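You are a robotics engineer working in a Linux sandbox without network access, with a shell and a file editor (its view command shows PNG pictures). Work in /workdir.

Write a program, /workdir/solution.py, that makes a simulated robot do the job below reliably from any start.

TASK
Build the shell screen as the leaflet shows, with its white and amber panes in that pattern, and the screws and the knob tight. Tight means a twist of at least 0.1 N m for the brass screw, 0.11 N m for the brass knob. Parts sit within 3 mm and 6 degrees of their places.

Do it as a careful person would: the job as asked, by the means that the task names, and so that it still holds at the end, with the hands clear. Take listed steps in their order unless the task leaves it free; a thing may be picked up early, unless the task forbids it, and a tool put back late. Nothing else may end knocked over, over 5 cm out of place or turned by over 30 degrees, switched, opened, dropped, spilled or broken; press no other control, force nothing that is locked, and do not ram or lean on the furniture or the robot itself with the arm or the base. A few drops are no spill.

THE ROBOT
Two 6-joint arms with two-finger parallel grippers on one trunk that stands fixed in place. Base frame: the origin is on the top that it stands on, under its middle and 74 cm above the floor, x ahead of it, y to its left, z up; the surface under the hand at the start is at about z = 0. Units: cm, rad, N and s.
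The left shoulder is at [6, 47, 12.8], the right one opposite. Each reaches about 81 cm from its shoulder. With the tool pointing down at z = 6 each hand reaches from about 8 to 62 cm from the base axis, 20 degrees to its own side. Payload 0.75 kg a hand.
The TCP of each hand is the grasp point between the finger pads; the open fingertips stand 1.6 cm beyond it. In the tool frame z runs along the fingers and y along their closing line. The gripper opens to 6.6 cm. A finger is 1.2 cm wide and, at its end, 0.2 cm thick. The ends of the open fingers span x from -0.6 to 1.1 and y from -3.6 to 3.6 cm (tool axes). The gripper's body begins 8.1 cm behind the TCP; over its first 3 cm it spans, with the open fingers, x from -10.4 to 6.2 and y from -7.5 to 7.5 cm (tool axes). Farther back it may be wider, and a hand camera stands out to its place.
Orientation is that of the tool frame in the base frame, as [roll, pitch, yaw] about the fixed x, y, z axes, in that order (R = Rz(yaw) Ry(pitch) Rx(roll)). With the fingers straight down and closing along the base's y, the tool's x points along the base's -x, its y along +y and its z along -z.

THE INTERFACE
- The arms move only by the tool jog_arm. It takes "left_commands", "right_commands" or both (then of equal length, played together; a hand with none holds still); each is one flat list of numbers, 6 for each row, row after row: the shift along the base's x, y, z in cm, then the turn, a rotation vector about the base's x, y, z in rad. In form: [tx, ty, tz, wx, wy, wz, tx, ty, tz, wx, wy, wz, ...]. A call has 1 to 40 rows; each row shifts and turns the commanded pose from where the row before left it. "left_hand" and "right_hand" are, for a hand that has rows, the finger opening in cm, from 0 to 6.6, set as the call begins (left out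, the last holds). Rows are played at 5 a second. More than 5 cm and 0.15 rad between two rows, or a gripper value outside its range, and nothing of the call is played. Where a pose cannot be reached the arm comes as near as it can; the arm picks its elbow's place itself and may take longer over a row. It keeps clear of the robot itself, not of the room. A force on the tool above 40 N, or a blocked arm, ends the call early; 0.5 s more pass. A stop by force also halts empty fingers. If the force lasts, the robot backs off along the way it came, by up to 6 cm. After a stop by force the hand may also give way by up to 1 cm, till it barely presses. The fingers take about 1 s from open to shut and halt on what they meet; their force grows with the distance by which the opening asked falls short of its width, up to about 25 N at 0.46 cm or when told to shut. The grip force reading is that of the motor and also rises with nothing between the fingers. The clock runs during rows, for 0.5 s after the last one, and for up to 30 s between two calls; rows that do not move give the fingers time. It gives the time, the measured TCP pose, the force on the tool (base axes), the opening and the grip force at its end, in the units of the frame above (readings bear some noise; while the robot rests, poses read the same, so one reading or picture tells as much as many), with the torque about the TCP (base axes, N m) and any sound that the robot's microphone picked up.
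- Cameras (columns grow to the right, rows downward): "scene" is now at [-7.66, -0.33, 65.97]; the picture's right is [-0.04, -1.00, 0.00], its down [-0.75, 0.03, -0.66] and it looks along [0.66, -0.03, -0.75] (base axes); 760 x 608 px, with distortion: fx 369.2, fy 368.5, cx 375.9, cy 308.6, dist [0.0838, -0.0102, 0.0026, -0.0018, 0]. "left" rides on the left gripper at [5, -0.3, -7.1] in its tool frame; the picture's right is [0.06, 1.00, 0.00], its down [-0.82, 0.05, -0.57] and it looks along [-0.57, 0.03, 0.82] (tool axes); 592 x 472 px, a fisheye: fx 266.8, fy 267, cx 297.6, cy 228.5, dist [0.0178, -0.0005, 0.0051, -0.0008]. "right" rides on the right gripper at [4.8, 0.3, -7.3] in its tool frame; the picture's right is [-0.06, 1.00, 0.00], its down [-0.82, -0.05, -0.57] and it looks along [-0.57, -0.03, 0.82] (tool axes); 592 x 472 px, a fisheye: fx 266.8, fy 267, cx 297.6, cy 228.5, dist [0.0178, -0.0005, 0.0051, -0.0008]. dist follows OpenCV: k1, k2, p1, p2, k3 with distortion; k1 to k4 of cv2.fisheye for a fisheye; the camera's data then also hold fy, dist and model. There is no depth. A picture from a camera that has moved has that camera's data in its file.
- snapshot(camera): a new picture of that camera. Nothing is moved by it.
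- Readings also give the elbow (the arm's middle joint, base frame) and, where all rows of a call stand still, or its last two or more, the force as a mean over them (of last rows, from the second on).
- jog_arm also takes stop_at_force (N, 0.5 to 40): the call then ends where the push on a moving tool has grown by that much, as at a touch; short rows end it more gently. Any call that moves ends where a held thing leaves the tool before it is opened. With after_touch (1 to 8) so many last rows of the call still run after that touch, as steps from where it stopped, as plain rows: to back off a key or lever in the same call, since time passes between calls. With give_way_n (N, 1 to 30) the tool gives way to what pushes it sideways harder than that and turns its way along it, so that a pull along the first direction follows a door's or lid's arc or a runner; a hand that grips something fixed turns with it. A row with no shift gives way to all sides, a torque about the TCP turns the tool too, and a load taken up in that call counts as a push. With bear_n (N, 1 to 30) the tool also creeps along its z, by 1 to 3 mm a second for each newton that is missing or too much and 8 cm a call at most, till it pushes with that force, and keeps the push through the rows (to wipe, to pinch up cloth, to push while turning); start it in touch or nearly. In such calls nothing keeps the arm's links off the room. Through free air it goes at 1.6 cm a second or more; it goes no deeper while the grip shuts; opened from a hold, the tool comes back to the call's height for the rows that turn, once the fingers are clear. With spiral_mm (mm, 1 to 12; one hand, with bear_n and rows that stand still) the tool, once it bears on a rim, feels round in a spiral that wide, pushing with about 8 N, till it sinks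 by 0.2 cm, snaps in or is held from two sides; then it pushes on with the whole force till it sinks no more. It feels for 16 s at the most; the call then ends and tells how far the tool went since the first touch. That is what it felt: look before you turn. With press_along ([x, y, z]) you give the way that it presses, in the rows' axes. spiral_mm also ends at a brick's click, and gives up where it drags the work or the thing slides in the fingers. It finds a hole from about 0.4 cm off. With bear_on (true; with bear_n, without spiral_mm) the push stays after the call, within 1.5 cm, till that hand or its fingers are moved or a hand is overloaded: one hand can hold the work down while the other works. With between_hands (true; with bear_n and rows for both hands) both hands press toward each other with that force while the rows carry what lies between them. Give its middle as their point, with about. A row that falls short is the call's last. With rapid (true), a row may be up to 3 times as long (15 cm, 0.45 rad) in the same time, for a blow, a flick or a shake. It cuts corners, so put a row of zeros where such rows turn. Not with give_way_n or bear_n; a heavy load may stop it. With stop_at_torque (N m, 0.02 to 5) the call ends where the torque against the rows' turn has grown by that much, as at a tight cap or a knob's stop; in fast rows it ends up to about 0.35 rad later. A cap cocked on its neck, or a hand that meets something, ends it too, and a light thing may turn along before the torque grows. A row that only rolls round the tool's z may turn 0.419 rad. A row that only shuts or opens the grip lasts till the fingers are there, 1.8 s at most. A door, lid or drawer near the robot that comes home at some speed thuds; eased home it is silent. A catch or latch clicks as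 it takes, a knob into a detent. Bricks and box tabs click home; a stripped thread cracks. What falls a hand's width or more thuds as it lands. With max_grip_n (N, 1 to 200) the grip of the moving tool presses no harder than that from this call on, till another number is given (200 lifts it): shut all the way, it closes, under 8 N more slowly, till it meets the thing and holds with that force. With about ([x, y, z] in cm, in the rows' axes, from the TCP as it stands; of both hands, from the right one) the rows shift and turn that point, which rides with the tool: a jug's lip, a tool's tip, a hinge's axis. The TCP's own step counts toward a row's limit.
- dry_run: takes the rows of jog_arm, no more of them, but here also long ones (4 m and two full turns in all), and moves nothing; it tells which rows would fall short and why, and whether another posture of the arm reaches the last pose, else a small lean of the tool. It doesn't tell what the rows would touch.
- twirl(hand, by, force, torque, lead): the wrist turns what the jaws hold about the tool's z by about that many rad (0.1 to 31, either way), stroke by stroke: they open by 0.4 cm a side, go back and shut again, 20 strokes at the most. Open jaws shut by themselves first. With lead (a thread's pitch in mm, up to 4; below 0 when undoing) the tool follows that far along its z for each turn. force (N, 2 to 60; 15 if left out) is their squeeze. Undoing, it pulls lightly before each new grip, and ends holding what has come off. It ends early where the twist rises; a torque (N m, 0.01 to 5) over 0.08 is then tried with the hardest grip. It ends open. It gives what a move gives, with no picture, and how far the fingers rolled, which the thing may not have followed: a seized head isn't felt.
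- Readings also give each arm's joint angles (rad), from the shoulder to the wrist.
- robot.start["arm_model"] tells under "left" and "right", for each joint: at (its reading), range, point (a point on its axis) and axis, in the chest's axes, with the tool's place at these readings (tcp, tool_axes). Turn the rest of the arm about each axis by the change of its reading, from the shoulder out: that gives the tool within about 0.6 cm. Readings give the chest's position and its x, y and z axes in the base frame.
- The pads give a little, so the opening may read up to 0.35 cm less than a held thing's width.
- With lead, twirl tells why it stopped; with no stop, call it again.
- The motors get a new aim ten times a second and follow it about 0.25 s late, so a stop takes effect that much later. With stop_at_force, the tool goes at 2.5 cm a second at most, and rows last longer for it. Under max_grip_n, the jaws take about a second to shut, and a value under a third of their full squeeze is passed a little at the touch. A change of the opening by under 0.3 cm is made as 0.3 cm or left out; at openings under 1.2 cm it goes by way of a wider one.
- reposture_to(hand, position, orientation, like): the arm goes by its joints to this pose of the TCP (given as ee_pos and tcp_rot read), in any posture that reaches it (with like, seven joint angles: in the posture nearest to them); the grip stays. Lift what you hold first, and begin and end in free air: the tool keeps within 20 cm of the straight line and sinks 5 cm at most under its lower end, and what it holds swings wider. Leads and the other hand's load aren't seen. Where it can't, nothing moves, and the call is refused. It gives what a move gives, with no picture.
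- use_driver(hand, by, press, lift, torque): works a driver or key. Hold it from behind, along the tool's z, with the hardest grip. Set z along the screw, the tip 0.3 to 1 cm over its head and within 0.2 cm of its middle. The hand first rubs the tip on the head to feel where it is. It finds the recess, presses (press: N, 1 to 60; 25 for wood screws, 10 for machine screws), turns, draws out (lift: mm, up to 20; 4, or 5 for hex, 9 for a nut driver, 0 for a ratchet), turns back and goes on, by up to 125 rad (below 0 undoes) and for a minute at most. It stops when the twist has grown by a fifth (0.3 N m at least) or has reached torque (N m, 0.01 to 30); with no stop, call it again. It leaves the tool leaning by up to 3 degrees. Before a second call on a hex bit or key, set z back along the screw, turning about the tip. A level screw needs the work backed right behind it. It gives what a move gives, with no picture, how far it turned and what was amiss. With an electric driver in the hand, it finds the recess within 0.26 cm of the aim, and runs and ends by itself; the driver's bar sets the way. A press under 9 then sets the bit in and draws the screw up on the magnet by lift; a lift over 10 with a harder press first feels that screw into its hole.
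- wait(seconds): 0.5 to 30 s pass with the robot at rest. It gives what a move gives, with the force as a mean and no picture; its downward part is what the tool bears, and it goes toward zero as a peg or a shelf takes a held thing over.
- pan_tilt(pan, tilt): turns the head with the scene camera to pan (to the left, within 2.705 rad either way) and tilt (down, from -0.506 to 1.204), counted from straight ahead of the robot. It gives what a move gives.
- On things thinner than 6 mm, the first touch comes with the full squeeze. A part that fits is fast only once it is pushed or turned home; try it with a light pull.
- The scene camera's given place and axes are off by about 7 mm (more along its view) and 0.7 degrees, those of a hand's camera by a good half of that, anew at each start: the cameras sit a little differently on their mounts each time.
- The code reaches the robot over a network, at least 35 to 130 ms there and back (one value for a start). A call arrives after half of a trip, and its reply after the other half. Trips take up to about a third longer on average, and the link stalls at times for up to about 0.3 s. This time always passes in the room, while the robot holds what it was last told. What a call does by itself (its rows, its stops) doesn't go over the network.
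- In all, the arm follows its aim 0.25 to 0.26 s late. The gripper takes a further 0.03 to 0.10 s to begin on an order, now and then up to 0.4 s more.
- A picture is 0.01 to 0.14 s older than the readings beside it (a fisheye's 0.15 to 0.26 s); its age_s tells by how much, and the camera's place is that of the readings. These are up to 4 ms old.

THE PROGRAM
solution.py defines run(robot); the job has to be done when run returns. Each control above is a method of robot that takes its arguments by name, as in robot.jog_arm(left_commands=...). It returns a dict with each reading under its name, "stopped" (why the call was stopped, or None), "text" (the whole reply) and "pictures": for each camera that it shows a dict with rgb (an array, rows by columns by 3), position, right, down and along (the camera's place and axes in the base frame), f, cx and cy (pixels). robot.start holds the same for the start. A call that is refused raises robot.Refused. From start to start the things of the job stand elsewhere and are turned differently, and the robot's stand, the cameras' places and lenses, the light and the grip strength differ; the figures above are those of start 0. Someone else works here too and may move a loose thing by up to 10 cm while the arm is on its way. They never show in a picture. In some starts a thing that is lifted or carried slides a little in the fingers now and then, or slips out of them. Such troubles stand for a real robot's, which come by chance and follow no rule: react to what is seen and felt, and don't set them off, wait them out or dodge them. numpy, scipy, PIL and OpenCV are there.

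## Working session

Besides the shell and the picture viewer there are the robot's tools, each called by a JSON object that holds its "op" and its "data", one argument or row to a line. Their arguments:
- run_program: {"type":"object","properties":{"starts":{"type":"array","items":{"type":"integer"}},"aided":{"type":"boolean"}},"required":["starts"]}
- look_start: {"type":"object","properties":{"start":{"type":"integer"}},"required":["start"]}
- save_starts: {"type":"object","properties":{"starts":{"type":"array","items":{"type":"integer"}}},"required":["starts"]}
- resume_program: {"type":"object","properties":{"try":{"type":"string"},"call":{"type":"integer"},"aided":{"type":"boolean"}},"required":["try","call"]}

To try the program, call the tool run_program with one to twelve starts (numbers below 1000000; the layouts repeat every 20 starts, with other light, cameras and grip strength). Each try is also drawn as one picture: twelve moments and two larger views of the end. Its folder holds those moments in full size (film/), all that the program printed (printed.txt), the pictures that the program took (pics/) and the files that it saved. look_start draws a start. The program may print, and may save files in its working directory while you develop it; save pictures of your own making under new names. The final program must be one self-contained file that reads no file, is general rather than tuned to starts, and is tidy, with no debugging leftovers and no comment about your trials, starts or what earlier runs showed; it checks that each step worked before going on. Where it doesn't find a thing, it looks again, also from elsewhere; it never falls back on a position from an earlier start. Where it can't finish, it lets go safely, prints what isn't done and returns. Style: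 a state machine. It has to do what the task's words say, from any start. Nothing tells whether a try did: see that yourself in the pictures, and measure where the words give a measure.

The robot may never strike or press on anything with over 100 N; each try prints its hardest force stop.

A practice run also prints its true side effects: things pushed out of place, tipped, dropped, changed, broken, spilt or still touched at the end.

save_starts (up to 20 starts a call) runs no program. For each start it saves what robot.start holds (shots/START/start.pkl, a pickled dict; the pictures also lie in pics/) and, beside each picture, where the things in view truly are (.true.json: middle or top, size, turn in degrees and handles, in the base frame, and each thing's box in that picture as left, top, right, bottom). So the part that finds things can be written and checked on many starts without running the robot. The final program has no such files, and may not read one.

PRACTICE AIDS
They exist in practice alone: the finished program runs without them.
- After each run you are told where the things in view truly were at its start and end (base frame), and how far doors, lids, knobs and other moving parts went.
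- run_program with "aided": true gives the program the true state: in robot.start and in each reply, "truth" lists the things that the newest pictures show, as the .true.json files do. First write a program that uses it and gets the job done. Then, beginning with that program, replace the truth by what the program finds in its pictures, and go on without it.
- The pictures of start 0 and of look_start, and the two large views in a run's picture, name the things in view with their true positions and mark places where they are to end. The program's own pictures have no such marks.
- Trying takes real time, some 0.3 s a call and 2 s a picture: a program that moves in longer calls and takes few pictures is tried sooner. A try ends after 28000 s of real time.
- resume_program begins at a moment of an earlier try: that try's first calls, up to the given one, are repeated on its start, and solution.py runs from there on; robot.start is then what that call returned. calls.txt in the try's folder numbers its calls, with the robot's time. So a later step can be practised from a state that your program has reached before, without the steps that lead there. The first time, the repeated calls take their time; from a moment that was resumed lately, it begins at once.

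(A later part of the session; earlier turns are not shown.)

```bash
cd /workdir && cat src/d_job.py | sed -n 1,420p
```

```text
# ---------------------------------------------------------------------------------------------
# The parts and the leaflet's steps
# ---------------------------------------------------------------------------------------------

# What a search looks for, its model (none for the part itself), the places on it for parts,
# and the turns to try where its footprint does not tell them apart.
Stand = namedtuple("Stand", "footprint shape places turns", defaults=[None, [pose()], [pose()]])
# grip: the hand's pose at the part's place. thickness: the part's size between the fingers.
# symmetry: how many turns about the vertical leave it the same. entry: the height of its foot where it
# first meets the screen. twist: N m at which turning ends. lying: the pose of its model at its place.
Kind = namedtuple("Kind", "name side pieces stand grip thickness symmetry entry twist lying toppled",
                  defaults=[None, np.eye(4), False])
Step = namedtuple("Step", "kind seat deed", defaults=["fit the"])

RAIL_FOOT = 16.15
RAIL_TOP = RAIL_FOOT + RAIL_HEIGHT
PAD_MIDDLE = 0.35
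HANDLE_MIDDLE = 6.9
ROUND = 360
FINGER_END = pose(PAD_MIDDLE, 0, FINGERTIP)


def turns(count):
    return [pose(yaw=2 * np.pi * k / count) for k in range(count)]


def pine_stand(length, width, height, *layout):
    """Only the top of a stand offers edges, as its sides may lie in deep shade."""
    top = slab(length / 2, width / 2, height - 0.01, height, PINE)
    sides = slab(length / 2, width / 2, 0, height - 0.01, SHADE)
    return Stand(Footprint(length, width, height, PINE), Shape([top], [sides]), *layout)


ON_RACK = pine_stand(23.2, 7.85, 1.53, [pose(x, 0, 0, np.pi / 2) for x in range(-10, 11, 4)])
ON_HOLDER = pine_stand(3.62, 4.02, 1.93, [pose(z=0.08)], turns(16)[:8])
ON_BLOCK = pine_stand(6.62, 2.84, 0.88, [pose(-1.745), pose(1.745)])

GROOVED_POST = Kind("post", "left", POST, ON_HOLDER, hand(PAD_MIDDLE, 0, 14.7), 1.6, 2, BASE_TOP)
WHITE_PANE = Kind("white pane", "left", pane(WHITE), ON_RACK, hand(PAD_MIDDLE, 0, 6.4), 0.25, 2, POST_TOP)
AMBER_PANE = WHITE_PANE._replace(name="amber pane", pieces=pane(AMBER))
CROSS_BAR = Kind("cross bar", "right", BAR, Stand(Footprint(5.4, 1.4, 1.55, WOOD)),
                 hand(PAD_MIDDLE, 0, 2.1), 1.15, 2, POST_TOP)
TOP_RAIL = Kind("top rail", "right", RAIL, Stand(Footprint(24.1, 2.5, 1.7, WOOD)),
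                hand(PAD_MIDDLE, 0, 2.05), 2.5, 2, POST_TOP)
BRASS_SCREW = Kind("screw", "right", SCREW, ON_BLOCK, hand(0.1, 0, 3.0), 1.08, ROUND, RAIL_TOP, 0.05)
BRASS_KNOB = Kind("knob", "right", KNOB, Stand(Footprint(2.4, 2.4, 2.0, BRASS)),
                  hand(0.1, 0, 2.1), 2.56, ROUND, RAIL_FOOT + STUD_TOP, 0.14)
SCREWDRIVER = Kind("screwdriver", "right", DRIVER, Stand(Footprint(5.4, 3.2, 3.0, HANDLE), turns=turns(2)),
                   hand(0.1, 0, 1.88, np.pi), 3.3, 1, RAIL_TOP + SCREW_HEAD, 0.16,
                   twist([HANDLE_MIDDLE, 0, 1.0, 0, 0.09 - np.pi / 2, 0]))

HOVER = 0.35
TOP_TO_X = twist([0, 0, 0, 0, np.pi / 2, 0])
TOP_TO_Y = twist([0, 0, 0, -np.pi / 2, 0, 0])
QUARTER_TURN = pose(yaw=np.pi / 2)


def toppled(kind, size, lying, thickness, symmetry, looks=1, x=0.0, **hand_turn):
    """A part on its side. The fingers end just over the floor at x; looks counts the ways it may point."""
    stand = Stand(Footprint(*size, kind.pieces[0][1]), turns=turns(looks))
    grip = hand(x, 0, HOVER, **hand_turn) @ inverse(FINGER_END)
    return kind._replace(stand=stand, grip=grip, thickness=thickness, symmetry=symmetry, lying=lying, toppled=True)


# The ways in which each part may lie after a fall.
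LIES = {lies[0].name: lies for lies in [
    [toppled(GROOVED_POST, (15.7, 1.5, 1.5), pose(-7.85, 0, height) @ TOP_TO_X @ turn, thickness, 1, 2)
     for height, turn, thickness in ((0.8, QUARTER_TURN, 1.48), (0.74, pose(), 1.6))],
    *([toppled(kind, (6, 6, 0.25), pose(-3, 0, 0.125) @ TOP_TO_X @ QUARTER_TURN, 6, 4)]
      for kind in (WHITE_PANE, AMBER_PANE)),
    [CROSS_BAR, toppled(CROSS_BAR, (5.4, 1.55, 1.15), pose(0, -0.775, 0.575) @ TOP_TO_Y, 5.96, 2, yaw=np.pi / 2)],
    [TOP_RAIL, toppled(TOP_RAIL, (24.1, 1.7, 2.5), pose(0, -0.84, 1.256) @ TOP_TO_Y, RAIL_HEIGHT, 1, 2, x=-6)],
    [toppled(BRASS_SCREW, (2, 0.9, 0.9), twist([-1, 0, 0.3, 0, -0.15, 0]) @ TOP_TO_X @ QUARTER_TURN, 0.6, 1, 2,
             x=-0.6, tilt=0.3)],
    [BRASS_KNOB, toppled(BRASS_KNOB, (2.6, 2.6, 2.6), pose(-1.2, 0, 1.31) @ TOP_TO_X @ QUARTER_TURN, 2.56, 1, 8,
                         x=-0.5)],
    [SCREWDRIVER]]}
# Only the right hand reaches the screwdriver's place, so the left one takes it by the shaft and hands it over.
DRIVER_BY_SHAFT = SCREWDRIVER._replace(grip=hand(4.1, 0, 1 + FINGERTIP, np.pi), thickness=0.56, toppled=True)


def across_bays(kinds, height):
    return [Step(kind, pose(x, 0, height)) for kind, x in zip(kinds, (-BAY, 0, BAY))]


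LEAFLET = [Step(GROOVED_POST, pose(x, 0, BASE_TOP - TENON)) for x in (-BAY / 2, BAY / 2)]
LEAFLET += across_bays([WHITE_PANE, AMBER_PANE, WHITE_PANE], 2.93)
LEAFLET += across_bays([CROSS_BAR] * 3, 8.98)
LEAFLET += across_bays([AMBER_PANE, WHITE_PANE, AMBER_PANE], 10.55)
LEAFLET += [Step(TOP_RAIL, pose(z=RAIL_FOOT))]
LEAFLET += [Step(BRASS_SCREW, pose(x, 0, RAIL_TOP - SHANK)) for x in (-SCREW_HOLE, SCREW_HOLE)]
LEAFLET += [Step(SCREWDRIVER, pose(x, 0, SCREWDRIVER.entry, np.pi), "tighten a screw with the")
            for x in (-SCREW_HOLE, SCREW_HOLE)]
LEAFLET += [Step(SCREWDRIVER, None, "put back the"), Step(BRASS_KNOB, pose(z=RAIL_TOP))]


# ---------------------------------------------------------------------------------------------
# The job
# ---------------------------------------------------------------------------------------------

State = Enum("State", "CALIBRATE PARK FIND SEARCH GRASP HAND_OVER STAND_UP CARRY INSERT FASTEN TIGHTEN STOW "
                      "CHECK RECOVER GIVE_UP FINISH DONE")

PATIENCE = 6
CLEAR_HEIGHT = 23.0
LOWEST_IN_BAY = 13.2
PIVOT = np.array([0, 0, 0.2])
LIGHT_GRIP = 12
PIVOT_LEAN = 0.32
PRESS = 0.5
STEEPEST_TILT = 1.42
SURE_STAND = 0.68
IN_STAND = spread(0.2, 0.2, 0.04, 0.01, 0.01, 0.05)
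VIEW_MISMATCH = spread(0.03, 0.03, 0.08, 0.002, 0.002, 0.004)
AIM_SHIFTS = [(0, 0)] * 2 + [0.1 * direction(k * 2.4) for k in range(6)]
MEETING = (20, 0, 28)

# Leans of the hand about its fingertips, sideways and forwards, the slightest first.
LEANS = sorted(itertools.product((0, -0.15, 0.15, -0.3, 0.3), (0, -0.15, 0.15, 0.3, 0.45, 0.6)), key=np.linalg.norm)

# Where the frame may stand for the left arm, the best first: its near post's x and y, and its yaw.
BERTHS = [(12.8, 0, 0.28), (12.8, 0, 0.24), (12.8, 0, 0.2), (12.8, 2, 0.08), (12.8, 3.3, 0)]


def tow_path(frame, post, goal):
    """Poses of the frame as its end post (at x = post) is drawn to a point and the other end trails.

    A long tow keeps some pull on the frame, which takes the trailing end away from the trays.
    """
    path, point, yaw = [frame], carry(frame, (post, 0, 0))[:2], heading(frame)
    outward = np.pi * (post < 0)
    while (distance := np.linalg.norm(goal - point)) > 0.05:
        off_axis = wrap(np.arctan2(*(goal - point)[::-1]) - yaw - outward)
        if distance > 13:
            off_axis = np.clip(off_axis, -1.3, 1.3)
        point = point + min(0.8, distance) * direction(yaw + outward + off_axis)
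        yaw += min(0.8, distance) * np.sin(off_axis) / (2 * END_POST)
        path.append(pose(*point, 0, yaw) @ pose(-post))
    return path


def slant_of(held):
    """The angle by which a held screwdriver's tip stands off the hand's axis."""
    x, y, z = held[:3, 3] - PIVOT
    return np.arctan2(np.hypot(x, y), z)


def swing_of(held):
    """The part of that angle that comes of pivoting between the pads."""
    x, _, z = held[:3, 3] - PIVOT
    return np.arctan2(x, z)


def swung(held, swing):
    """A held screwdriver's pose once it has pivoted to this angle and leans towards neither pad."""
    x, y, z = held[:3, 3] - PIVOT
    turn = Rotation.from_euler("yxy", [-swing_of(held), np.arctan2(y, np.hypot(x, z)), swing])
    return twist([*PIVOT, *turn.as_rotvec()]) @ pose(*-PIVOT) @ held


class Job:
    """The state machine. Each state's method does its work and gives the next state.

    A setback leads by RECOVER and PARK to the stage that the present step has reached.
    The attribute kind is the step's part as it was found: how it lies and which arm has it.
    """

    def __init__(self, robot):
        self.robot = robot
        self.arms = {side: Arm(robot, side) for side in ("left", "right")}
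        self.world = Calibration(robot, self.arms)
        self.screen = Shape(FRAME)
        self.berths = {}
        self.done = 0
        self.kind = self.step.kind
        self.stage = State.CALIBRATE
        self.setbacks = 0
        self.place = None
        self.lean = np.eye(4)
        self.stands = []
        self.held = None
        self.driver_home = None

    def run(self, state=State.CALIBRATE):
        while state is not State.DONE:
            try:
                state = getattr(self, state.name.lower())()
            except (Trouble, self.robot.Refused) as trouble:
                print(f"{state.name}: {trouble}")
                self.setbacks += 1
                if self.setbacks <= PATIENCE:
                    state = State.RECOVER
                else:
                    state = State.GIVE_UP if self.setbacks <= 2 * PATIENCE else State.DONE
        if self.done < len(LEAFLET):
            print("Not done:", ", ".join(f"{step.deed} {step.kind.name}" for step in LEAFLET[self.done:]))

    @property
    def step(self):
        return LEAFLET[min(self.done, len(LEAFLET) - 1)]

    @property
    def arm(self):
        return self.arms[self.kind.side]

    @property
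    def helper(self):
        return next(arm for arm in self.arms.values() if arm is not self.arm)

    @property
    def seat(self):
        return self.world.frame @ self.step.seat

    def reach_stage(self, stage):
        self.stage = stage
        return stage

    def count_step(self):
        """The present step is done: the model of the screen grows by its part."""
        self.done += 1
        self.kind, self.setbacks = self.step.kind, 0
        built = [piece for step in LEAFLET[:self.done] if step.kind is not SCREWDRIVER
                 for piece in moved(step.kind.pieces, step.seat)]
        self.screen = Shape(FRAME + [piece for piece in built if piece[1] == WOOD],
                            [piece for piece in built if piece[1] != WOOD])
        self.stage = State.FIND

    # ----- Ways through the room

    def travel(self, arm, goal, height=CLEAR_HEIGHT, **options):
        """Up, across and down."""
        ends = [raised(end, max(0, height - end[2, 3])) for end in (arm.tool, goal)]
        arm.move(*map(arm.leaning, ends), goal, **options)

    def withdraw(self, arm):
        """Parks an arm, with what it holds, out of the other's way and out of the head's view."""
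        rest, height = hand(22, 31 * arm.sign, 26, -0.6 * arm.sign), CLEAR_HEIGHT
        if arm is self.arm and self.held is not None:
            height = max(self.kind.entry + 1.6 + self.held[2, 3], 20)
            rest = hand(15, 20 * arm.sign, height)
        if np.linalg.norm(gap(rest, arm.tool)[:3]) > 2:
            self.travel(arm, rest, height)

    def surveys(self, arm, places):
        """Views of the table, each with the arm that took it: from the head, then from a hand."""
        yield self.world.overview(), None
        for x, y in places:
            self.travel(arm, hand(x, y * arm.sign, 26, 0, 0.1), width=WIDE_OPEN)
            yield arm.look(), arm

    # ----- The frame

    def find_frame(self):
        last = self.world.frame
        for view, arm in self.surveys(self.helper, [(16, 8), (24, 14)]):
            for guess in [last, *scan(view, Footprint(24.5, 9.2, 2.9, WOOD), 0, (8, 52, -24, 24), 2)]:
                turned = np.cos(heading(guess) - heading(last)) < 0
                self.world.set_frame(guess @ HALF_TURN if turned else guess, 0.5, 0.04)
                if self.world.sight_frame(view, self.screen, arm):
                    return
        self.world.set_frame(last, 0.5, 0.04)
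        raise Trouble("the frame is not to be seen")

    def sight_frame(self, arm):
        """Fits the frame in a new view from a hand: near where it was, or else farther off."""
        view = arm.look()
        if not self.world.sight_frame(view, self.screen, arm):
            self.world.loosen_frame(0.4, 0.04)
            if not self.world.sight_frame(view, self.screen, arm):
                raise Trouble("the frame is not where it was")
        return view

    def choose_berths(self, view):
        """For each arm, the best berth whose outer edge is bare table."""
        for corners, _ in FRAME:
            view.hide(carry(self.world.frame, corners))
        for arm in self.arms.values():
            berths = [pose(x, y * arm.sign, 0, yaw * arm.sign) @ pose(END_POST) for x, y, yaw in BERTHS]
            edge = np.linspace((-4, 5.6 * arm.sign, 0), (12.8, 5.6 * arm.sign, 0), 30)
            pixels = view.project(np.array([carry(berth, edge) for berth in berths]))
            blocked = (view.shows(pixels) * (sample(likeness(view.rgb, TABLE), pixels) < 0.5)).sum(1)
            self.berths[arm.side] = berths[np.argmin(np.maximum(blocked, 1))]

    def calibrate(self):
        """Finds each camera's place on its hand, then the joints' offsets from views of the frame."""
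        self.world = Calibration(self.robot, self.arms)
        for arm in self.arms.values():
            self.travel(arm, hand(10, 22 * arm.sign, 6, 0, -0.4))
            covariance = spread(0.35, 0.35, 0.35, 0.008, 0.008, 0.008)
            for width in (WIDE_OPEN, 2):
                arm.grip(width)
                covariance = arm.fit_fingers(covariance)
            self.world.set_mount(arm, covariance)
            self.withdraw(arm)
        self.find_frame()
        for arm in self.arms.values():
            frame = self.world.frame
            for turn, distance, tilt, height in ((0.5, 18, 0.45, 22), (0, 12, 0.1, 23), (-0.5, 18, 0.3, 27)):
                yaw = arm.bearing(frame) + turn * arm.sign
                arm.move(hand(*(frame[:2, 3] - distance * direction(yaw)), height, yaw, tilt), width=WIDE_OPEN)
                self.sight_frame(arm)
            self.withdraw(arm)
        view = self.world.overview()
        if not self.world.sight_frame(view, self.screen):
            raise Trouble("the frame has moved")
        self.choose_berths(view)
        ends = carry(self.world.frame, [(-END_POST, 0, 0), (END_POST, 0, 0)])[:, :2]
        if np.linalg.norm(ends - BERTHS[0][:2], axis=1).argmin():
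            self.world.turn_frame_round()
        self.stage = State.FIND
        return State.PARK

    def tow_reach(self, way, arm, *poses):
        """As much of the frame's way as an arm can go with all these poses (in the frame's axes) in reach."""
        return list(itertools.takewhile(lambda frame: all(arm.chain.reaches(frame @ each) for each in poses), way))

    def tow(self, post, goal):
        """Draws the end post at x = post towards a point, with the arm and the grip that get farthest."""
        railed = any(step.kind is TOP_RAIL for step in LEAFLET[:self.done])
        height, thickness = (RAIL_TOP + 0.1, TOP_RAIL.thickness) if railed else (POST_TOP - 2.3, 1.6)
        arms = [self.helper, self.arm] if self.held is None else [self.helper]
        plans = [(arm, hand(post, 0, height, 0, tilt), hand(post - 15 * tilt, 0, height + 5.5, 0, 1.6 * tilt))
                 for tilt in (0, 0.15, 0.3) for arm in arms]
        way = tow_path(self.world.frame, post, goal)
        arm, grip, over = max(plans, key=lambda plan: len(self.tow_reach(way, *plan)))
        self.withdraw(self.helper if arm is self.arm else self.arm)
        self.travel(arm, self.world.frame @ over, height + 5.5, width=5)
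        self.sight_frame(arm)
        way = [frame @ grip for frame in self.tow_reach(tow_path(self.world.frame, post, goal), arm, grip, over)]
        if not way:
            raise Trouble("the frame is out of reach")
        arm.move(raised(way[0], 1.5), way[0])
        arm.settle(way[0], sideways=0.15)
        arm.grip(0)
        if abs(arm.width - thickness) > 0.4:
            raise Trouble("the fingers missed the frame")
        arm.follow(way, touching=True)
        arm.move(pose(*0.7 * gap(way[-1], arm.tool)[:2]) @ way[-1], step=0.5, touching=True)
        self.world.set_frame(arm.tool @ inverse(grip), 0.6, 0.06)
        arm.grip(5)
        arm.move(self.world.frame @ over)
        self.sight_frame(arm)
        self.withdraw(arm)

    def berth(self, side):
        """Brings the frame close, with its far end on a side."""
        for tolerance in np.linspace(0.8, 2, 7) + (self.kind.twist is not None):
            ends = [carry(frame, [(-END_POST, 0, 0), (END_POST, 0, 0)])[:, :2]
                    for frame in (self.world.frame, self.berths[side])]
            (near, far), (near_goal, far_goal) = ends
            far_goal = near + 2 * END_POST * (far_goal - near) / np.linalg.norm(far_goal - near)
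            if np.linalg.norm(near - near_goal) > tolerance + 0.2:
                self.tow(-END_POST, near_goal)
            elif np.linalg.norm(far - far_goal) > tolerance:
                self.tow(END_POST, far_goal)
            else:
                return
        raise Trouble("the frame would not go where the arms reach it")

    def park(self):
        self.berth(self.helper.side if self.kind.toppled else self.arm.side)
        return self.stage

    # ----- Fetching a part

    def facing(self, place):
        """A part's place, turned as far as its shape allows towards a straight wrist."""
        off = wrap(heading(place @ self.kind.grip @ DOWNWARD) - self.arm.bearing(place))
        least = wrap(self.kind.symmetry * off) / self.kind.symmetry
        return place @ pose(yaw=np.clip(least, -ROLL_RANGE, ROLL_RANGE) - off)

    def over_place(self, height=0.0):
        """The hand's pose for the grasp of the part, or that much over it."""
        return self.arm.leaning(raised(self.facing(self.place) @ self.kind.grip @ self.lean, height))

    def opening(self, room):
        """The opening of the fingers that leaves this much room about the part."""
        return min(self.kind.thickness + room, WIDE_OPEN)

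    def resting_doubt(self, shift, rise):
        """The doubt about the stand's place, or about the part's if it has none."""
        return spread(shift, shift, rise, 0.007, 0.007, min(0.15, 2 * shift / self.kind.stand.footprint.length))

    def hide_frame(self, view):
        for corners, _ in (slab(12.5, 5, 0, BASE_TOP), slab(12.1, 1.3, 0, 21)):
            view.hide(carry(self.world.frame, corners))

    def candidates(self, view):
        """Where a view shows parts of the wanted kind, each with its stand, in the order to take them."""
        stand, shape = self.kind.stand, Shape(moved(self.kind.pieces, self.kind.lying))
        self.hide_frame(view)
        area = (6, 56, *sorted((2 * self.arm.sign, 56 * self.arm.sign)))
        found = []
        for rough in scan(view, stand.footprint, TRAY_FLOOR, area, 5):
            stands, doubt = [], self.resting_doubt(0.5, 0.1)
            if stand.shape:
                rough, _, score = best_fit(view, stand.shape, rough @ stand.turns, doubt)
                if score < SURE_STAND:
                    continue
                stands, doubt = [(stand.shape, rough)], IN_STAND
            fits = [best_fit(view, shape, rough @ place @ stand.turns, doubt, stands) for place in stand.places]
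            found += [(each, stands) for each in fits if each.score > 0.4 or self.kind is BRASS_SCREW]
        found.sort(key=lambda each: -each[0].score)
        if self.kind is GROOVED_POST:
            found.sort(key=lambda each: (each[0].score < 0.6, round(each[0].pose[0, 3] / 5)))
        return [(each.pose, stands) for each, stands in found[:4]]

    def sight_place(self, shift, rise):
        """Fits the stand and then the part from the hand over them. Tells whether the part is there."""
        view, doubt, stand = self.arm.look(), self.resting_doubt(shift, rise), self.kind.stand
        if stand.shape:
            found = best_fit(view, stand.shape, self.stands[0][1] @ stand.turns, doubt)
            if found.score < SURE_STAND:
                return False
            self.place = min(found.pose @ stand.places, key=lambda each: np.linalg.norm(gap(each, self.place)[:3]))
            self.stands, doubt = [(stand.shape, found.pose)], IN_STAND
        shape = Shape(moved(self.kind.pieces, self.kind.lying))
        found = best_fit(view, shape, self.place @ stand.turns, doubt, self.stands)
        self.place = found.pose if self.kind.toppled else pose(*found.pose[:3, 3], heading(found.pose))
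        return found.score > self.least_score()
```

```bash
cd /workdir && sed -n 420,880p src/d_job.py
```

```text
        return found.score > self.least_score()

    def least_score(self):
        """How well a resting part has to fit its model. The screwdriver's handle is not quite round."""
        return 0.45 if self.step.kind is SCREWDRIVER else 0.58

    def find(self):
        """Looks for the part among its fellows. One without a stand may have fallen there in any way."""
        if self.setbacks and not self.kind.stand.shape:
            return State.SEARCH
        self.lean = np.eye(4)
        for view, _ in self.surveys(self.arm, [(20, 30), (28, 38), (26, 20)]):
            for self.place, self.stands in self.candidates(view):
                self.travel(self.arm, self.over_place(6), width=self.opening(3))
                if self.sight_place(0.4, 0.15):
                    return State.GRASP
        return State.SEARCH

    def best_lie(self, view, place, shift, rise):
        """The best fit about a place among the ways in which the part may lie, and that way."""
        fits = []
        for lie in LIES[self.kind.name]:
            length, width = lie.stand.footprint[:2]
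            doubt = spread(shift, shift, rise, *np.minimum([0.015 * width, 0.015 * length, 0.8 / length], [0.09, 0.09, 0.3]))
            fits.append((best_fit(view, Shape(moved(lie.pieces, lie.lying)), place @ lie.stand.turns, doubt,
                                  [(self.screen, self.world.frame)]), lie))
        return max(fits, key=lambda each: each[0].score)

    def clear_lean(self):
        """The slightest lean at which the hand reaches the part and stays clear of the screen, if there is one."""
        half = self.opening(2) / 2
        for sideways, forwards in LEANS:
            lift = abs(sideways) * half + abs(forwards) * 0.5
            lean = FINGER_END @ twist([0, 0, -lift, sideways, -forwards, 0]) @ inverse(FINGER_END)
            tool = self.facing(self.place) @ self.kind.grip @ lean
            x, y, z = carry(inverse(tool) @ self.world.frame, self.screen.points).T
            body = (z < -7.5) & (x > -11) & (x < 6.8) & (np.abs(y) < half + 4.8)
            fingers = (np.abs(x) < 1.7 - 0.3 * z) & (np.abs(y) < half + 1.2 - 0.45 * z) & (z < FINGERTIP) & (z > -8)
            if abs(sideways) * half < 0.6 and not (body | fingers).any() and self.arm.chain.reaches(tool):
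                return lean
        return None

    def close_in(self, place):
        """Looks at a place from high up and from near, with the hand on that side of the frame.

        Tells whether the part lies there. The frame makes way if it has to.
        """
        side = "left" if (inverse(self.world.frame) @ place)[1, 3] > 0 else "right"
        self.kind = self.kind._replace(side=side)
        self.withdraw(self.helper)
        above_it = pose(*place[:2, 3], 0, self.arm.bearing(place)) @ hand(-3, 0, CLEAR_HEIGHT)
        self.travel(self.arm, self.arm.leaning(above_it), width=WIDE_OPEN)
        self.place = place
        for shift, rise in ((0.8, 0.8), (0.3, 0.4)):
            found, lie = self.best_lie(self.arm.look(), self.place, shift, rise)
            if found.score < self.least_score():
                return False
            if lie is SCREWDRIVER and side == "left":
                lie = DRIVER_BY_SHAFT
            self.kind = lie._replace(side=side, stand=Stand(lie.stand.footprint))
            self.place, self.stands = found.pose, []
            if lie.toppled or self.clear_lean() is None:
                self.berth(self.helper.side)
            if (lean := self.clear_lean()) is None:
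                return False
            self.lean = lean
            self.travel(self.arm, self.over_place(6), width=self.opening(3))
        return True

    def search(self):
        """Looks all over the table for a part that has fallen or been moved."""
        footprint = LIES[self.kind.name][0].stand.footprint
        for arm in self.arms.values():
            for each in self.arms.values():
                self.withdraw(each)
            for view, _ in self.surveys(arm, [(12, 20), (28, 20), (22, 36)]):
                self.hide_frame(view)
                fits = [self.best_lie(view, place, 0.5, 0.3)[0]
                        for place in scan(view, footprint, TRAY_FLOOR / 2, (-2, 48, -56, 56), 6)]
                for found in sorted(fits, key=lambda each: -each.score)[:3]:
                    if found.score > 0.4 and self.close_in(found.pose):
                        return State.GRASP
        raise Trouble(f"no {self.kind.name} is to be found")

    def gripping(self):
        return max(0.05, self.kind.thickness - 0.5) < self.arm.width < self.kind.thickness + 0.25

    def slip_doubt(self):
        """How the held part may have shifted in the fingers, as a covariance in its own axes."""
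        to_part = adjoint(inverse(self.held) @ pose(z=1))
        lengthwise = 0.03 if self.step.kind is BRASS_SCREW and not self.kind.toppled else 0.1
        angles = (0.02, 0.03, 0.03) if self.step.kind is SCREWDRIVER else (0.015, 0.03, 0.01)
        return to_part @ spread(0.12, 0.03, lengthwise, *angles) @ to_part.T

    def find_held(self, *views):
        """Finds the part in the fingers: near where it was, or else farther off. Each view refines the last.

        The screwdriver's handle is not quite round, so its shaft in the first view has the last word.
        """
        tool, driver, behind = self.arm.tool, self.step.kind is SCREWDRIVER, [(self.screen, self.world.frame)]
        swings = [swung(self.held, swing) for swing in np.arange(-0.2, 1.9, 0.2) if driver]
        for guesses, widening, least_score in (([self.held], 1, 0.55), ([self.held, *swings], 12, 0.43)):
            places, doubt, score = tool @ guesses, widening * self.slip_doubt(), 0
            for view in views:
                found = best_fit(view, Shape(self.kind.pieces), places, doubt, behind)
                if found.score > 0.43:
                    places, score = [found.pose], max(score, found.score)
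                    doubt = self.slip_doubt() if driver else found.covariance + VIEW_MISMATCH
            if score > least_score:
                break
        else:
            raise Trouble(f"the {self.kind.name} is not as it was in the fingers")
        if driver and (found := fit(views[0], Shape(SHAFT, DRIVER), places[0], doubt / 2, behind)).score > 0.5:
            places = [found.pose]
        self.held = inverse(tool) @ places[0]

    def grasp(self):
        """Takes the part from above. For a toppled one the fingertips go down to the floor."""
        arm, kind = self.arm, self.kind
        arm.move(self.over_place(3), width=self.opening(2))
        if not self.sight_place(0.2, 0.08):
            raise Trouble(f"the {kind.name} is gone")
        goal = self.over_place()
        arm.move(raised(goal, 0.8), step=1)
        arm.move(goal, step=0.6)
        arm.settle(goal, sideways=0.1, upward=0.15)
        if kind.toppled:
            arm.move(raised(goal, -2 * HOVER), step=0.3, touching=True)
        miss = untwist(inverse(self.facing(self.place) @ kind.grip @ FINGER_END) @ arm.tool @ FINGER_END)
        arm.grip(0, LIGHT_GRIP if kind.thickness > 5 else FULL_GRIP)
        if not self.gripping():
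            raise Trouble(f"the fingers missed the {kind.name}")
        tool = kind.grip @ FINGER_END @ twist(miss * [1, 0, 1, 0, 1, 0]) @ inverse(FINGER_END)
        self.held = inverse(tool) @ kind.lying
        self.stage = State.CARRY
        if self.step.kind is SCREWDRIVER:
            self.stage = State.STOW if self.step.seat is None else State.STAND_UP
            self.driver_home = self.place if self.driver_home is None else self.driver_home
        if kind.toppled:
            self.stage = State.HAND_OVER
        arm.move(raised(arm.tool, 4), step=1)
        self.find_held(arm.look())
        return self.stage if kind is self.step.kind else State.PARK

    def hand_over(self):
        """The other hand takes a toppled part by its top. The two hands meet in a V, high over the frame."""
        giver, taker, kind = self.arm, self.helper, self.step.kind
        grip = hand(0, 0, HANDLE_MIDDLE + 0.3) if kind is SCREWDRIVER else kind.grip
        giving, taking = inverse(self.held), grip
        up, across = -giving[:3, 2] - taking[:3, 2], taking[:3, 2] - giving[:3, 2]
        turn = Rotation.align_vectors([(0, 0, 1), (0, giver.sign, 0)], [up, across])[0]
        meeting = twist([*MEETING, *turn.as_rotvec()]) @ pose(*-giving[:3, 3])
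        grip = max(turns(2) @ grip, key=lambda each: -(meeting @ each)[:2, 0] @ (1, giver.sign))
        self.withdraw(taker)
        self.travel(giver, meeting @ giving, MEETING[2])
        self.find_held(giver.look())
        part = giver.tool @ self.held
        taker.move(part @ grip @ pose(z=-8), part @ grip @ pose(z=-3), width=min(kind.thickness + 2, WIDE_OPEN))
        view = taker.look()
        giver.hide_fingers(view)
        found = fit(view, Shape(kind.pieces), part, spread(0.2, 0.2, 0.1, 0.015, 0.015, 0.015))
        part = found.pose if found.score > 0.5 else part
        taker.move(part @ grip @ pose(z=-0.8), step=1)
        taker.move(part @ grip, step=0.6)
        taker.settle(part @ grip, sideways=0.1, upward=0.15)
        miss = untwist(inverse(part @ grip) @ taker.tool)
        taker.grip(0)
        taken = max(0.05, kind.thickness - 0.5) < taker.width < kind.thickness + 0.25
        leaving = giver if taken else taker
        if taken:
            self.kind, self.stage = kind._replace(side=taker.side), State.STOW if self.step.seat is None else State.CARRY
            self.held = inverse(grip @ twist(miss * [1, 0, 1, 0, 1, 0]))
            self.place, self.lean = pose(14, 22 * taker.sign), np.eye(4)
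        leaving.grip(min(leaving.width + 2, WIDE_OPEN))
        leaving.move(leaving.tool @ pose(z=-5), step=1)
        self.withdraw(leaving)
        if not taken:
            raise Trouble(f"the {taker.side} hand missed the {kind.name}")
        taker.move(pose(y=14 * taker.sign) @ taker.tool)
        self.withdraw(taker)
        self.find_held(taker.look())
        return State.PARK

    # ----- Fitting a part

    def over_seat(self, height, shift=(0, 0)):
        """The hand's pose that has the part's foot at a height over its seat. Round parts go straight down."""
        place, foot = self.seat @ pose(*shift, height - self.step.seat[2, 3]), self.held[:3, 3]
        return self.arm.leaning(place @ (DOWNWARD @ pose(*-foot) if self.kind.twist else inverse(self.held)), foot)

    def foot(self):
        """The height of the held part's foot."""
        return (self.arm.tool @ self.held)[2, 3] - self.world.frame[2, 3]

    def watch(self, height, aside=0):
        """Puts the idle hand where it sees the screen from the side, about the seat and this height."""
        sign, along = self.helper.sign, np.clip(self.step.seat[0, 3], -BAY, BAY) + aside
        height = max(13, height + (10 if self.kind.twist else 6))
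        goal = self.world.frame @ hand(along, 16 * sign, height, -sign * np.pi / 2, 0.65)
        if np.linalg.norm(gap(goal, self.helper.tool)[:3]) > 1:
            self.helper.move(goal, width=WIDE_OPEN)

    def sight_both(self):
        """Finds the screen and the held part in the views of both hands."""
        self.world.loosen_frame(0.05, 0.004)
        views = {arm: arm.look() for arm in (self.arm, self.helper)}
        seen = False
        for arm, view in views.items():
            view.camera = arm.tool @ arm.mount
            self.arm.hide_fingers(view)
            part = (Shape(self.kind.pieces), self.arm.tool @ self.held)
            seen |= self.world.sight_frame(view, self.screen, arm, [part])
        if not seen:
            raise Trouble("the frame is not where it was")
        views[self.arm].camera = self.arm.tool @ self.arm.mount
        self.find_held(*views.values())

    def carry(self):
        arm, kind = self.arm, self.kind
        self.watch(kind.entry)
        hover = self.over_seat(kind.entry + 1.6)
        if self.step.kind is GROOVED_POST:
            self.travel(arm, self.over_seat(kind.entry + 1.6, (0, 8 * arm.sign)), hover[2, 3])
            arm.move(hover)
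        else:
            self.travel(arm, hover, hover[2, 3] + 0.8)
        self.sight_both()
        return State.TIGHTEN if self.step.kind is SCREWDRIVER else State.INSERT

    def aim(self, shift):
        """Lines the held part up just over its seat."""
        arm, entry = self.arm, self.kind.entry
        hover = self.over_seat(entry + 0.5, shift)
        if np.linalg.norm(gap(hover, arm.tool)[3:]) > 0.012 or self.foot() > entry + 1:
            arm.move(hover, step=0.6)
        for last in (False, True):
            foot = self.held[:3, 3]
            arm.line_up(foot, carry(self.over_seat(entry, shift), foot), 0.5)
            if not last:
                self.sight_both()

    def let_go(self, stage):
        """Opens the fingers. Without the part in them, the step goes on from this stage."""
        self.held, self.stage = None, stage
        self.arm.grip(self.opening(1.5))

    def insert(self):
        arm, kind, seat = self.arm, self.kind, self.step.seat[2, 3]
        for shift in AIM_SHIFTS:
            self.aim(shift)
            arm.dip(self.foot() - kind.entry + 0.7)
            self.sight_both()
            if self.foot() < kind.entry - 0.3:
                lowest = seat + 0.1 if kind.twist else max(seat - 0.6, LOWEST_IN_BAY - self.held[2, 3])
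                arm.move(self.over_seat(lowest), step=0.4 if kind.twist else 0.8, touching=True)
                if self.foot() < max(seat + 0.95, lowest + 0.6):
                    break
            arm.dip(self.foot() - kind.entry - 0.5)
        else:
            raise Trouble(f"the {kind.name} would not go in")
        if kind.twist:
            return self.reach_stage(State.FASTEN)
        self.let_go(State.CHECK)
        arm.move(raised(arm.tool, max(3, 21 - arm.tool[2, 3])), step=1.5)
        return State.CHECK

    def fasten(self):
        """Runs a screw or the knob down with the fingers, stroke by stroke, until the twist rises.

        The hand bears down on the knob, so that the frame does not turn along.
        """
        arm, kind = self.arm, self.step.kind
        self.withdraw(self.helper)
        if self.held is not None:
            arm.roll(ROLL_RANGE, 0.2)
            self.let_go(State.FASTEN)
        else:
            self.travel(arm, arm.leaning(self.seat @ kind.grip @ pose(z=-2)), width=kind.thickness + 1.5)
        for stroke in range(12):
            arm.roll(-ROLL_RANGE, 0.4)
            self.world.loosen_frame(0.1, 0.008)
            self.sight_frame(arm)
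            seat = pose(*self.seat[:3, 3], heading(arm.tool @ DOWNWARD))
            grip = arm.leaning(raised(seat @ kind.grip, 0.2 + max(0, 0.35 - 0.09 * stroke)), (0, 0, FINGERTIP))
            arm.settle(grip, (0, 0, FINGERTIP), upward=0.1)
            arm.grip(0)
            if not self.gripping():
                raise Trouble(f"the fingers missed the {kind.name}")
            if kind is BRASS_KNOB:
                arm.dip(0.6)
            tight = all(arm.roll(ROLL_RANGE, pace, stop_at_torque=kind.twist) for pace in (0.2, 0.1))
            self.let_go(State.CHECK if tight else State.FASTEN)
            if kind is BRASS_KNOB:
                arm.dip(-0.4)
            if tight:
                break
        else:
            if kind is BRASS_KNOB:
                raise Trouble("the knob does not get tight")
        arm.move(arm.leaning(raised(arm.tool, 3)), step=1.5)
        return State.CHECK

    def inspect(self, aside):
        """Fits the part in its seat: a round one from above, others from the side."""
        kind, eye = self.kind, self.arm if self.kind.twist else self.helper
        if kind.twist:
            self.travel(eye, eye.leaning(self.seat @ pose(yaw=aside) @ kind.grip @ pose(z=-3.5)))
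        else:
            self.withdraw(self.arm)
            self.watch(max(corners[:, 2].max() for corners, _ in moved(kind.pieces, self.step.seat)), 4 * aside)
        self.world.loosen_frame(0.1, 0.008)
        view = self.sight_frame(eye)
        return fit(view, Shape(kind.pieces), self.seat, spread(0.1, 0.05, 0.4, 0.01, 0.02, 0.01),
                   [(self.screen, self.world.frame)])

    def check(self):
        """Makes sure, from up to three sides, that the part is in its seat and all the way down."""
        kind, seen = self.kind, False
        for found in map(self.inspect, (0, 1, -1)):
            if found.score > (0.38 if kind.twist else 0.53):
                seen = True
                if gap(found.pose, self.seat)[2] < 0.3:
                    break
        else:
            self.stage = (State.FASTEN if kind.twist else State.CHECK) if seen else State.FIND
            raise Trouble(f"the {kind.name} is not {'quite home' if seen else 'in its seat'}")
        self.withdraw(self.arm)
        helper = self.helper
        self.count_step()
        if self.done == len(LEAFLET):
            return State.FINISH
        if self.arm is helper:
            self.withdraw(helper)
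        return State.PARK

    # ----- The screwdriver

    def on_tip(self, spot, yaw, tilt, swing):
        """The hand's pose that has the screwdriver's tip on a spot, at this angle to the fingers."""
        turned = hand(yaw=yaw, tilt=tilt)
        return pose(*(spot - (turned @ swung(self.held, swing))[:3, 3])) @ turned

    def stand_up(self):
        """Sets the screwdriver on its tip and swings the hand up in stages, so that it pivots in a light grip.

        It leans the way it is to pivot, so that the push on its tip helps.
        """
        arm, spot = self.arm, np.r_[self.driver_home[:2, 3] + (0, 7), TRAY_FLOOR]
        yaw = arm.bearing(self.driver_home) + 1.65
        self.travel(arm, hand(*spot[:2], 14, yaw), 14)
        self.find_held(arm.look())
        for _ in range(8):
            swing = swing_of(self.held)
            if (abs(swing) < 0.035 and slant_of(self.held) < 0.06) or swing > STEEPEST_TILT + 0.12:
                break
            stages = [(min(each + np.clip(4 * swing, -PIVOT_LEAN, PIVOT_LEAN), STEEPEST_TILT), each)
                      for each in np.linspace(swing, max(swing - 0.45, 0.2 * swing), 9)]
            arm.move(*(self.on_tip(spot + [0, 0, height], yaw, *stages[0]) for height in (2, 1)))
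            arm.grip(0, LIGHT_GRIP)
            way = [self.on_tip(spot - [0, 0, PRESS], yaw, *stage) for stage in stages]
            arm.follow([*(raised(way[0], height) for height in (1, 0.6, 0.3, 0, 0)), *way], touching=True)
            arm.grip(0)
            arm.move(raised(arm.tool, 2), step=1)
            self.held = swung(self.held, stages[-1][1])
            self.find_held(arm.look())
        if slant_of(self.held) > 0.08:
            self.lay_driver_down()
            raise Trouble("the screwdriver has to be taken anew")
        return self.reach_stage(State.CARRY)

    def drive(self):
        """Presses the screwdriver down and turns it. Tells whether the screw stopped it."""
        self.arm.dip(self.foot() - self.kind.entry + 1)
        return self.arm.roll(ROLL_RANGE, 0.12, self.held[:3, 3], stop_at_torque=self.kind.twist)

    def tighten(self):
        for shift in AIM_SHIFTS:
            self.aim(shift)
            if abs(swing_of(self.held)) > 0.09 or slant_of(self.held) > 0.125:
                self.stage = State.STAND_UP
                raise Trouble("the screwdriver has tilted in the fingers")
            tight = self.drive() and self.drive()
            self.arm.dip(-1)
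            self.world.loosen_frame(0.25, 0.025)
            if tight:
                break
        else:
            raise Trouble("the screw does not get tight")
        self.count_step()
        return self.reach_stage(State.STOW if self.step.seat is None else State.CARRY)

    def lay_driver_down(self):
        """Sets the screwdriver's tip where it lay and lowers the handle, which pivots in a light grip."""
        arm, home = self.arm, self.facing(self.driver_home)
        spot, yaw = np.r_[carry(home, (HANDLE_MIDDLE, 0, 0))[:2], TRAY_FLOOR], heading(home) + np.pi
        way = [self.on_tip(spot - [0, 0, 0.1], yaw, min(0, swing / 2 - PIVOT_LEAN), swing)
               for swing in np.linspace(min(swing_of(self.held), STEEPEST_TILT), STEEPEST_TILT, 26)]
        way = [raised(each, max(0, TRAY_FLOOR + FINGERTIP + 0.35 - each[2, 3])) for each in way]
        self.travel(arm, raised(way[0], 3), RAIL_TOP + 9.5)
        arm.move(raised(way[0], 0.9), step=1)
        arm.grip(0, LIGHT_GRIP)
        arm.move(way[0], step=0.4, touching=True)
        arm.follow(way, touching=True)
        self.let_go(State.FIND)
        arm.move(raised(arm.tool, 6), step=1)

    def stow(self):
        self.lay_driver_down()
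        self.place, self.stands = self.driver_home, []
        seen, off = self.sight_place(0.8, 0.2), gap(self.place, self.driver_home)
        if self.setbacks == 0 and not (seen and np.hypot(*off[:2]) < 3.5 and abs(off[5]) < 0.4):
            raise Trouble("the screwdriver is not in its place")
        self.withdraw(self.arm)
        self.count_step()
        return State.PARK

    # ----- Setbacks and the end

    def free_hands(self):
        """Withdraws both hands. Only a part that is carried and still there stays in the fingers."""
        for arm in self.arms.values():
            if arm is self.arm and self.held is not None:
                arm.grip(0)
                if not self.gripping():
                    self.held, self.stage = None, State.FIND
                elif self.stage is State.FASTEN:
                    self.held = None
            if arm is not self.arm or self.held is None:
                arm.grip(min(arm.width + 1.5, WIDE_OPEN))
            arm.bend_elbow()
            self.withdraw(arm)

    def recover(self):
        self.free_hands()
        if self.stage is State.CALIBRATE:
            return State.CALIBRATE
        if self.stage is State.FIND:
            self.kind = self.step.kind
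        self.find_frame()
        return State.PARK

    def give_up(self):
        """Puts a held part back where it came from."""
        self.free_hands()
        if self.held is not None and self.step.kind is SCREWDRIVER and not self.kind.toppled:
            self.lay_driver_down()
        elif self.held is not None:
            goal = self.facing(self.place) @ self.kind.lying @ inverse(self.held)
            self.travel(self.arm, raised(goal, 3), self.kind.entry + 2.4 + self.held[2, 3])
            self.arm.move(raised(goal, 0.2), step=0.6, touching=True)
            self.let_go(State.FIND)
        return State.FINISH

    def finish(self):
        for arm in self.arms.values():
            self.withdraw(arm)
        return State.DONE


def run(robot):
    Job(robot).run()
```

```bash
cd /workdir && cat src/a_base.py
```

```text
"""Builds the shell screen: posts, lower panes, cross bars, upper panes, rail, screws, knob.

The head camera finds each thing roughly. The hand cameras then fit its edges to a model, both
where it lies and in the fingers. Sightings of the frame keep the arms calibrated. A state machine
(class Job) takes the parts through the leaflet's order and checks each step.

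Units are cm and rad. A pose is a 4 x 4 matrix, in the base frame unless said otherwise.
"""
import itertools
from collections import namedtuple
from enum import Enum

import cv2
import numpy as np
from scipy.linalg import block_diag
from scipy.spatial import ConvexHull
from scipy.spatial.transform import Rotation


class Trouble(Exception):
    """A step did not work out."""


# ---------------------------------------------------------------------------------------------
# Rigid motions
# ---------------------------------------------------------------------------------------------

def twist(six):
    """The pose for a shift and a rotation vector."""
    matrix = np.eye(4)
    matrix[:3, 3] = six[:3]
    matrix[:3, :3] = Rotation.from_rotvec(six[3:]).as_matrix()
    return matrix


def untwist(matrix):
    return np.r_[matrix[:3, 3], Rotation.from_matrix(matrix[:3, :3]).as_rotvec()]


def pose(x=0.0, y=0.0, z=0.0, yaw=0.0):
    return twist([x, y, z, 0, 0, yaw])


def inverse(matrix):
    return np.linalg.inv(matrix)


def carry(matrix, points):
    return np.asarray(points) @ matrix[:3, :3].T + matrix[:3, 3]


def adjoint(matrix):
    """Maps a small twist in a pose's own axes to the same motion in its parent's axes."""
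    turn = matrix[:3, :3]
    return np.block([[turn, np.cross(matrix[:3, 3], turn.T).T], [np.zeros((3, 3)), turn]])


def gap(goal, start):
    """The shift and the turn, in base axes, that lead from one pose to another."""
    turn = Rotation.from_matrix(goal[:3, :3] @ start[:3, :3].T)
    return np.r_[goal[:3, 3] - start[:3, 3], turn.as_rotvec()]


def nudged(matrix, six):
    """A pose after a shift and a turn in base axes."""
    return pose(*matrix[:3, 3]) @ twist(six) @ pose(*-matrix[:3, 3]) @ matrix


def heading(matrix):
    return np.arctan2(matrix[1, 0], matrix[0, 0])


def wrap(angle):
    return (angle + np.pi) % (2 * np.pi) - np.pi


def direction(angle):
    return np.array([np.cos(angle), np.sin(angle)])


def spread(*sigmas):
    return np.diag(np.square(sigmas))


def raised(matrix, height):
    return pose(z=height) @ matrix


HALF_TURN = pose(yaw=np.pi)
DOWNWARD = twist([0, 0, 0, 0, np.pi, 0])


def hand(x=0.0, y=0.0, z=0.0, yaw=0.0, tilt=0.0):
    """A tool pose with the fingers down. The camera looks towards yaw; tilt swings them that way."""
    return pose(x, y, z, yaw) @ twist([0, 0, 0, 0, -tilt, 0]) @ DOWNWARD


# ---------------------------------------------------------------------------------------------
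# Models of the things, as convex pieces. The origin is under the middle, x runs lengthwise.
# ---------------------------------------------------------------------------------------------

NOTHING, WOOD, HOLE, BRASS, WHITE, AMBER, PINE, BLACK, STEEL, HANDLE, TABLE, SHADE = range(12)

TRAY_FLOOR = 0.4
BASE_TOP = 2.91
POST_TOP = 16.8
POST_LENGTH = 15.7
TENON = 1.81
BAY = 6.74
END_POST = 10.4
SCREW_HOLE = 10.58
BAR_HEIGHT = 1.55
RAIL_HEIGHT = 1.68
STUD_TOP = 2.85
SHANK = 1.56
SCREW_HEAD = 0.47


def box(x0, x1, y0, y1, z0, z1, material=WOOD):
    return np.array(list(itertools.product((x0, x1), (y0, y1), (z0, z1))), float), material


def slab(half_x, half_y, z0, z1, material=WOOD):
    return box(-half_x, half_x, -half_y, half_y, z0, z1, material)


def rod(x, profile, material):
    """An upright round piece; the profile lists radius and height."""
    angles = np.arange(20) * np.pi / 10
    return np.array([(x + r * np.cos(a), r * np.sin(a), z) for r, z in profile for a in angles]), material


def cheeks(x0, x1, z0, z1):
    """The two walls of a groove with its flared mouth."""
    outline = ((0.8, z0), (0.16, z0), (0.16, z1 - 1.0), (0.54, z1), (0.8, z1))
    return [(np.array([(x, side * y, z) for x in (x0, x1) for y, z in outline]), WOOD) for side in (1, -1)]


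def moved(pieces, matrix):
    return [(carry(matrix, corners), material) for corners, material in pieces]


def both_ends(pieces):
    return pieces + moved(pieces, HALF_TURN)


def pane(material):
    outline = ((2.8, 0.0), (3.0, 0.2), (3.0, 5.8), (2.8, 6.0))
    return [(np.array([(s * x, y, z) for s in (1, -1) for y in (-0.125, 0.125) for x, z in outline]), material)]


FRAME = [slab(12.14, 4.4, 0.79, BASE_TOP), slab(12.5, 5.0, 0.22, 0.79)] + both_ends(
    [box(9.82, 11.41, -0.8, 0.8, BASE_TOP, POST_TOP), *cheeks(9.36, 9.82, BASE_TOP, POST_TOP),
     box(2.89, 3.85, -0.82, 0.82, BASE_TOP - 0.01, BASE_TOP + 0.002, HOLE),
     rod(SCREW_HOLE, [(0.315, POST_TOP - 0.01), (0.315, POST_TOP + 0.002)], HOLE)])
POST = [slab(0.3, 0.8, TENON, POST_LENGTH), slab(0.44, 0.76, 0.1, TENON)] + both_ends(
    cheeks(0.3, 0.74, TENON, POST_LENGTH))
BAR = [slab(2.5, 0.575, 0, BAR_HEIGHT)] + both_ends([box(2.5, 2.98, -0.125, 0.125, 0, BAR_HEIGHT)])
RAIL = [slab(12.05, 1.256, 0, RAIL_HEIGHT), rod(0, [(0.28, RAIL_HEIGHT), (0.28, STUD_TOP)], BRASS)] + both_ends(
    [rod(SCREW_HOLE, [(0.34, RAIL_HEIGHT - 0.01), (0.34, RAIL_HEIGHT + 0.002)], HOLE)])
SCREW = [rod(0, [(0.3, 0), (0.3, SHANK)], BRASS), rod(0, [(0.54, SHANK), (0.54, 1.93), (0.4, 2.03)], BRASS)]
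KNOB = [rod(0, [(1.31, 0), (1.31, 1.5), (1.22, 1.75), (1.08, 1.92), (0.1, 2.8)], BRASS)]
SHAFT = [rod(0, [(0.14, 0), (0.265, 0.3), (0.265, 1.4)], BLACK), rod(0, [(0.28, 1.4), (0.28, 4.25)], STEEL)]
DRIVER = SHAFT + [rod(0, [(1.28, 4.25), (1.41, 4.5), (1.32, 5.4)], BRASS),
                  rod(0, [(1.32, 5.4), (1.69, 6.43), (1.74, 8.67)], BLACK),
                  rod(0, [(1.74, 8.67), (1.41, 9.15), (0.7, 9.5)], BRASS)]

# One finger in the tool frame, y counted from its pad: its outline as the hand camera sees it,
# and hulls of all that it hides.
FINGER_OUTLINE = np.array([(1.66, 1.84, -2.47), (1.19, 0.79, -0.07), (0.89, 0.02, 1.53),
                           (-0.11, -0.01, 1.45), (-2.1, 0.55, -3.95)])
FINGER_HULLS = [np.r_[FINGER_OUTLINE, [(-2.35, 0.65, -5.0), (1.9, 2.4, -4.5)]],
                np.array([(1.85 + 0.85 * np.cos(a), y, -5.05 + 0.85 * np.sin(a))
                          for a in np.arange(12) * np.pi / 6 for y in (0.75, 3.1)]
                         + list(itertools.product((-1.9, 2.2), (0.77, 3.1), (-5.7, -7.5))))]
FINGERTIP = 1.55


class Shape:
    """Convex pieces with points strewn along their edges. Cover hides edges but offers none."""

    SPACING = 0.08

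    def __init__(self, pieces, cover=()):
        self.pieces = pieces
        self.solids = []
        for corners, material in [*pieces, *cover]:
            planes = ConvexHull(corners).equations
            self.solids.append((planes[np.unique(planes.round(5), axis=0, return_index=True)[1]], material))
        strewn = [edge for corners, _ in pieces for edge in self._edges(corners)]
        self.points, self.tangents, self.faces = map(np.concatenate, zip(*strewn))

    def _edges(self, corners):
        hull = ConvexHull(corners)
        normals = hull.equations[:, :3]
        for i, neighbours in enumerate(hull.neighbors):
            for j in neighbours[neighbours > i]:
                a, b = corners[np.intersect1d(hull.simplices[i], hull.simplices[j])]
                length = np.linalg.norm(b - a)
                if normals[i] @ normals[j] < 0.9999 and length > 0.05:
                    count = max(1, round(length / self.SPACING))
                    yield (a + np.outer((np.arange(count) + 0.5) / count, b - a),
                           np.tile((b - a) / length, (count, 1)), np.tile(normals[[i, j]], (count, 1, 1)))


def cast(origin, rays, bodies):
    """What each ray meets first among bodies (shape, pose): distance, material and normal."""
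    count = len(rays)
    distance, materials, normals = np.full(count, 1e3), np.full(count, NOTHING), np.zeros((count, 3))
    for shape, place in bodies:
        start, ways = carry(inverse(place), origin), rays @ place[:3, :3]
        for planes, material in shape.solids:
            slope = ways @ planes[:, :3].T
            slope[np.abs(slope) < 1e-9] = 1e-9
            crossing = -(planes[:, :3] @ start + planes[:, 3]) / slope
            entries = np.where(slope < 0, crossing, -np.inf)
            entry = entries.max(1)
            hit = (entry > 0) & (entry < np.where(slope > 0, crossing, np.inf).min(1)) & (entry < distance - 1e-6)
            distance[hit], materials[hit] = entry[hit], material
            normals[hit] = planes[entries[hit].argmax(1), :3] @ place[:3, :3].T
    return distance, materials, normals
```

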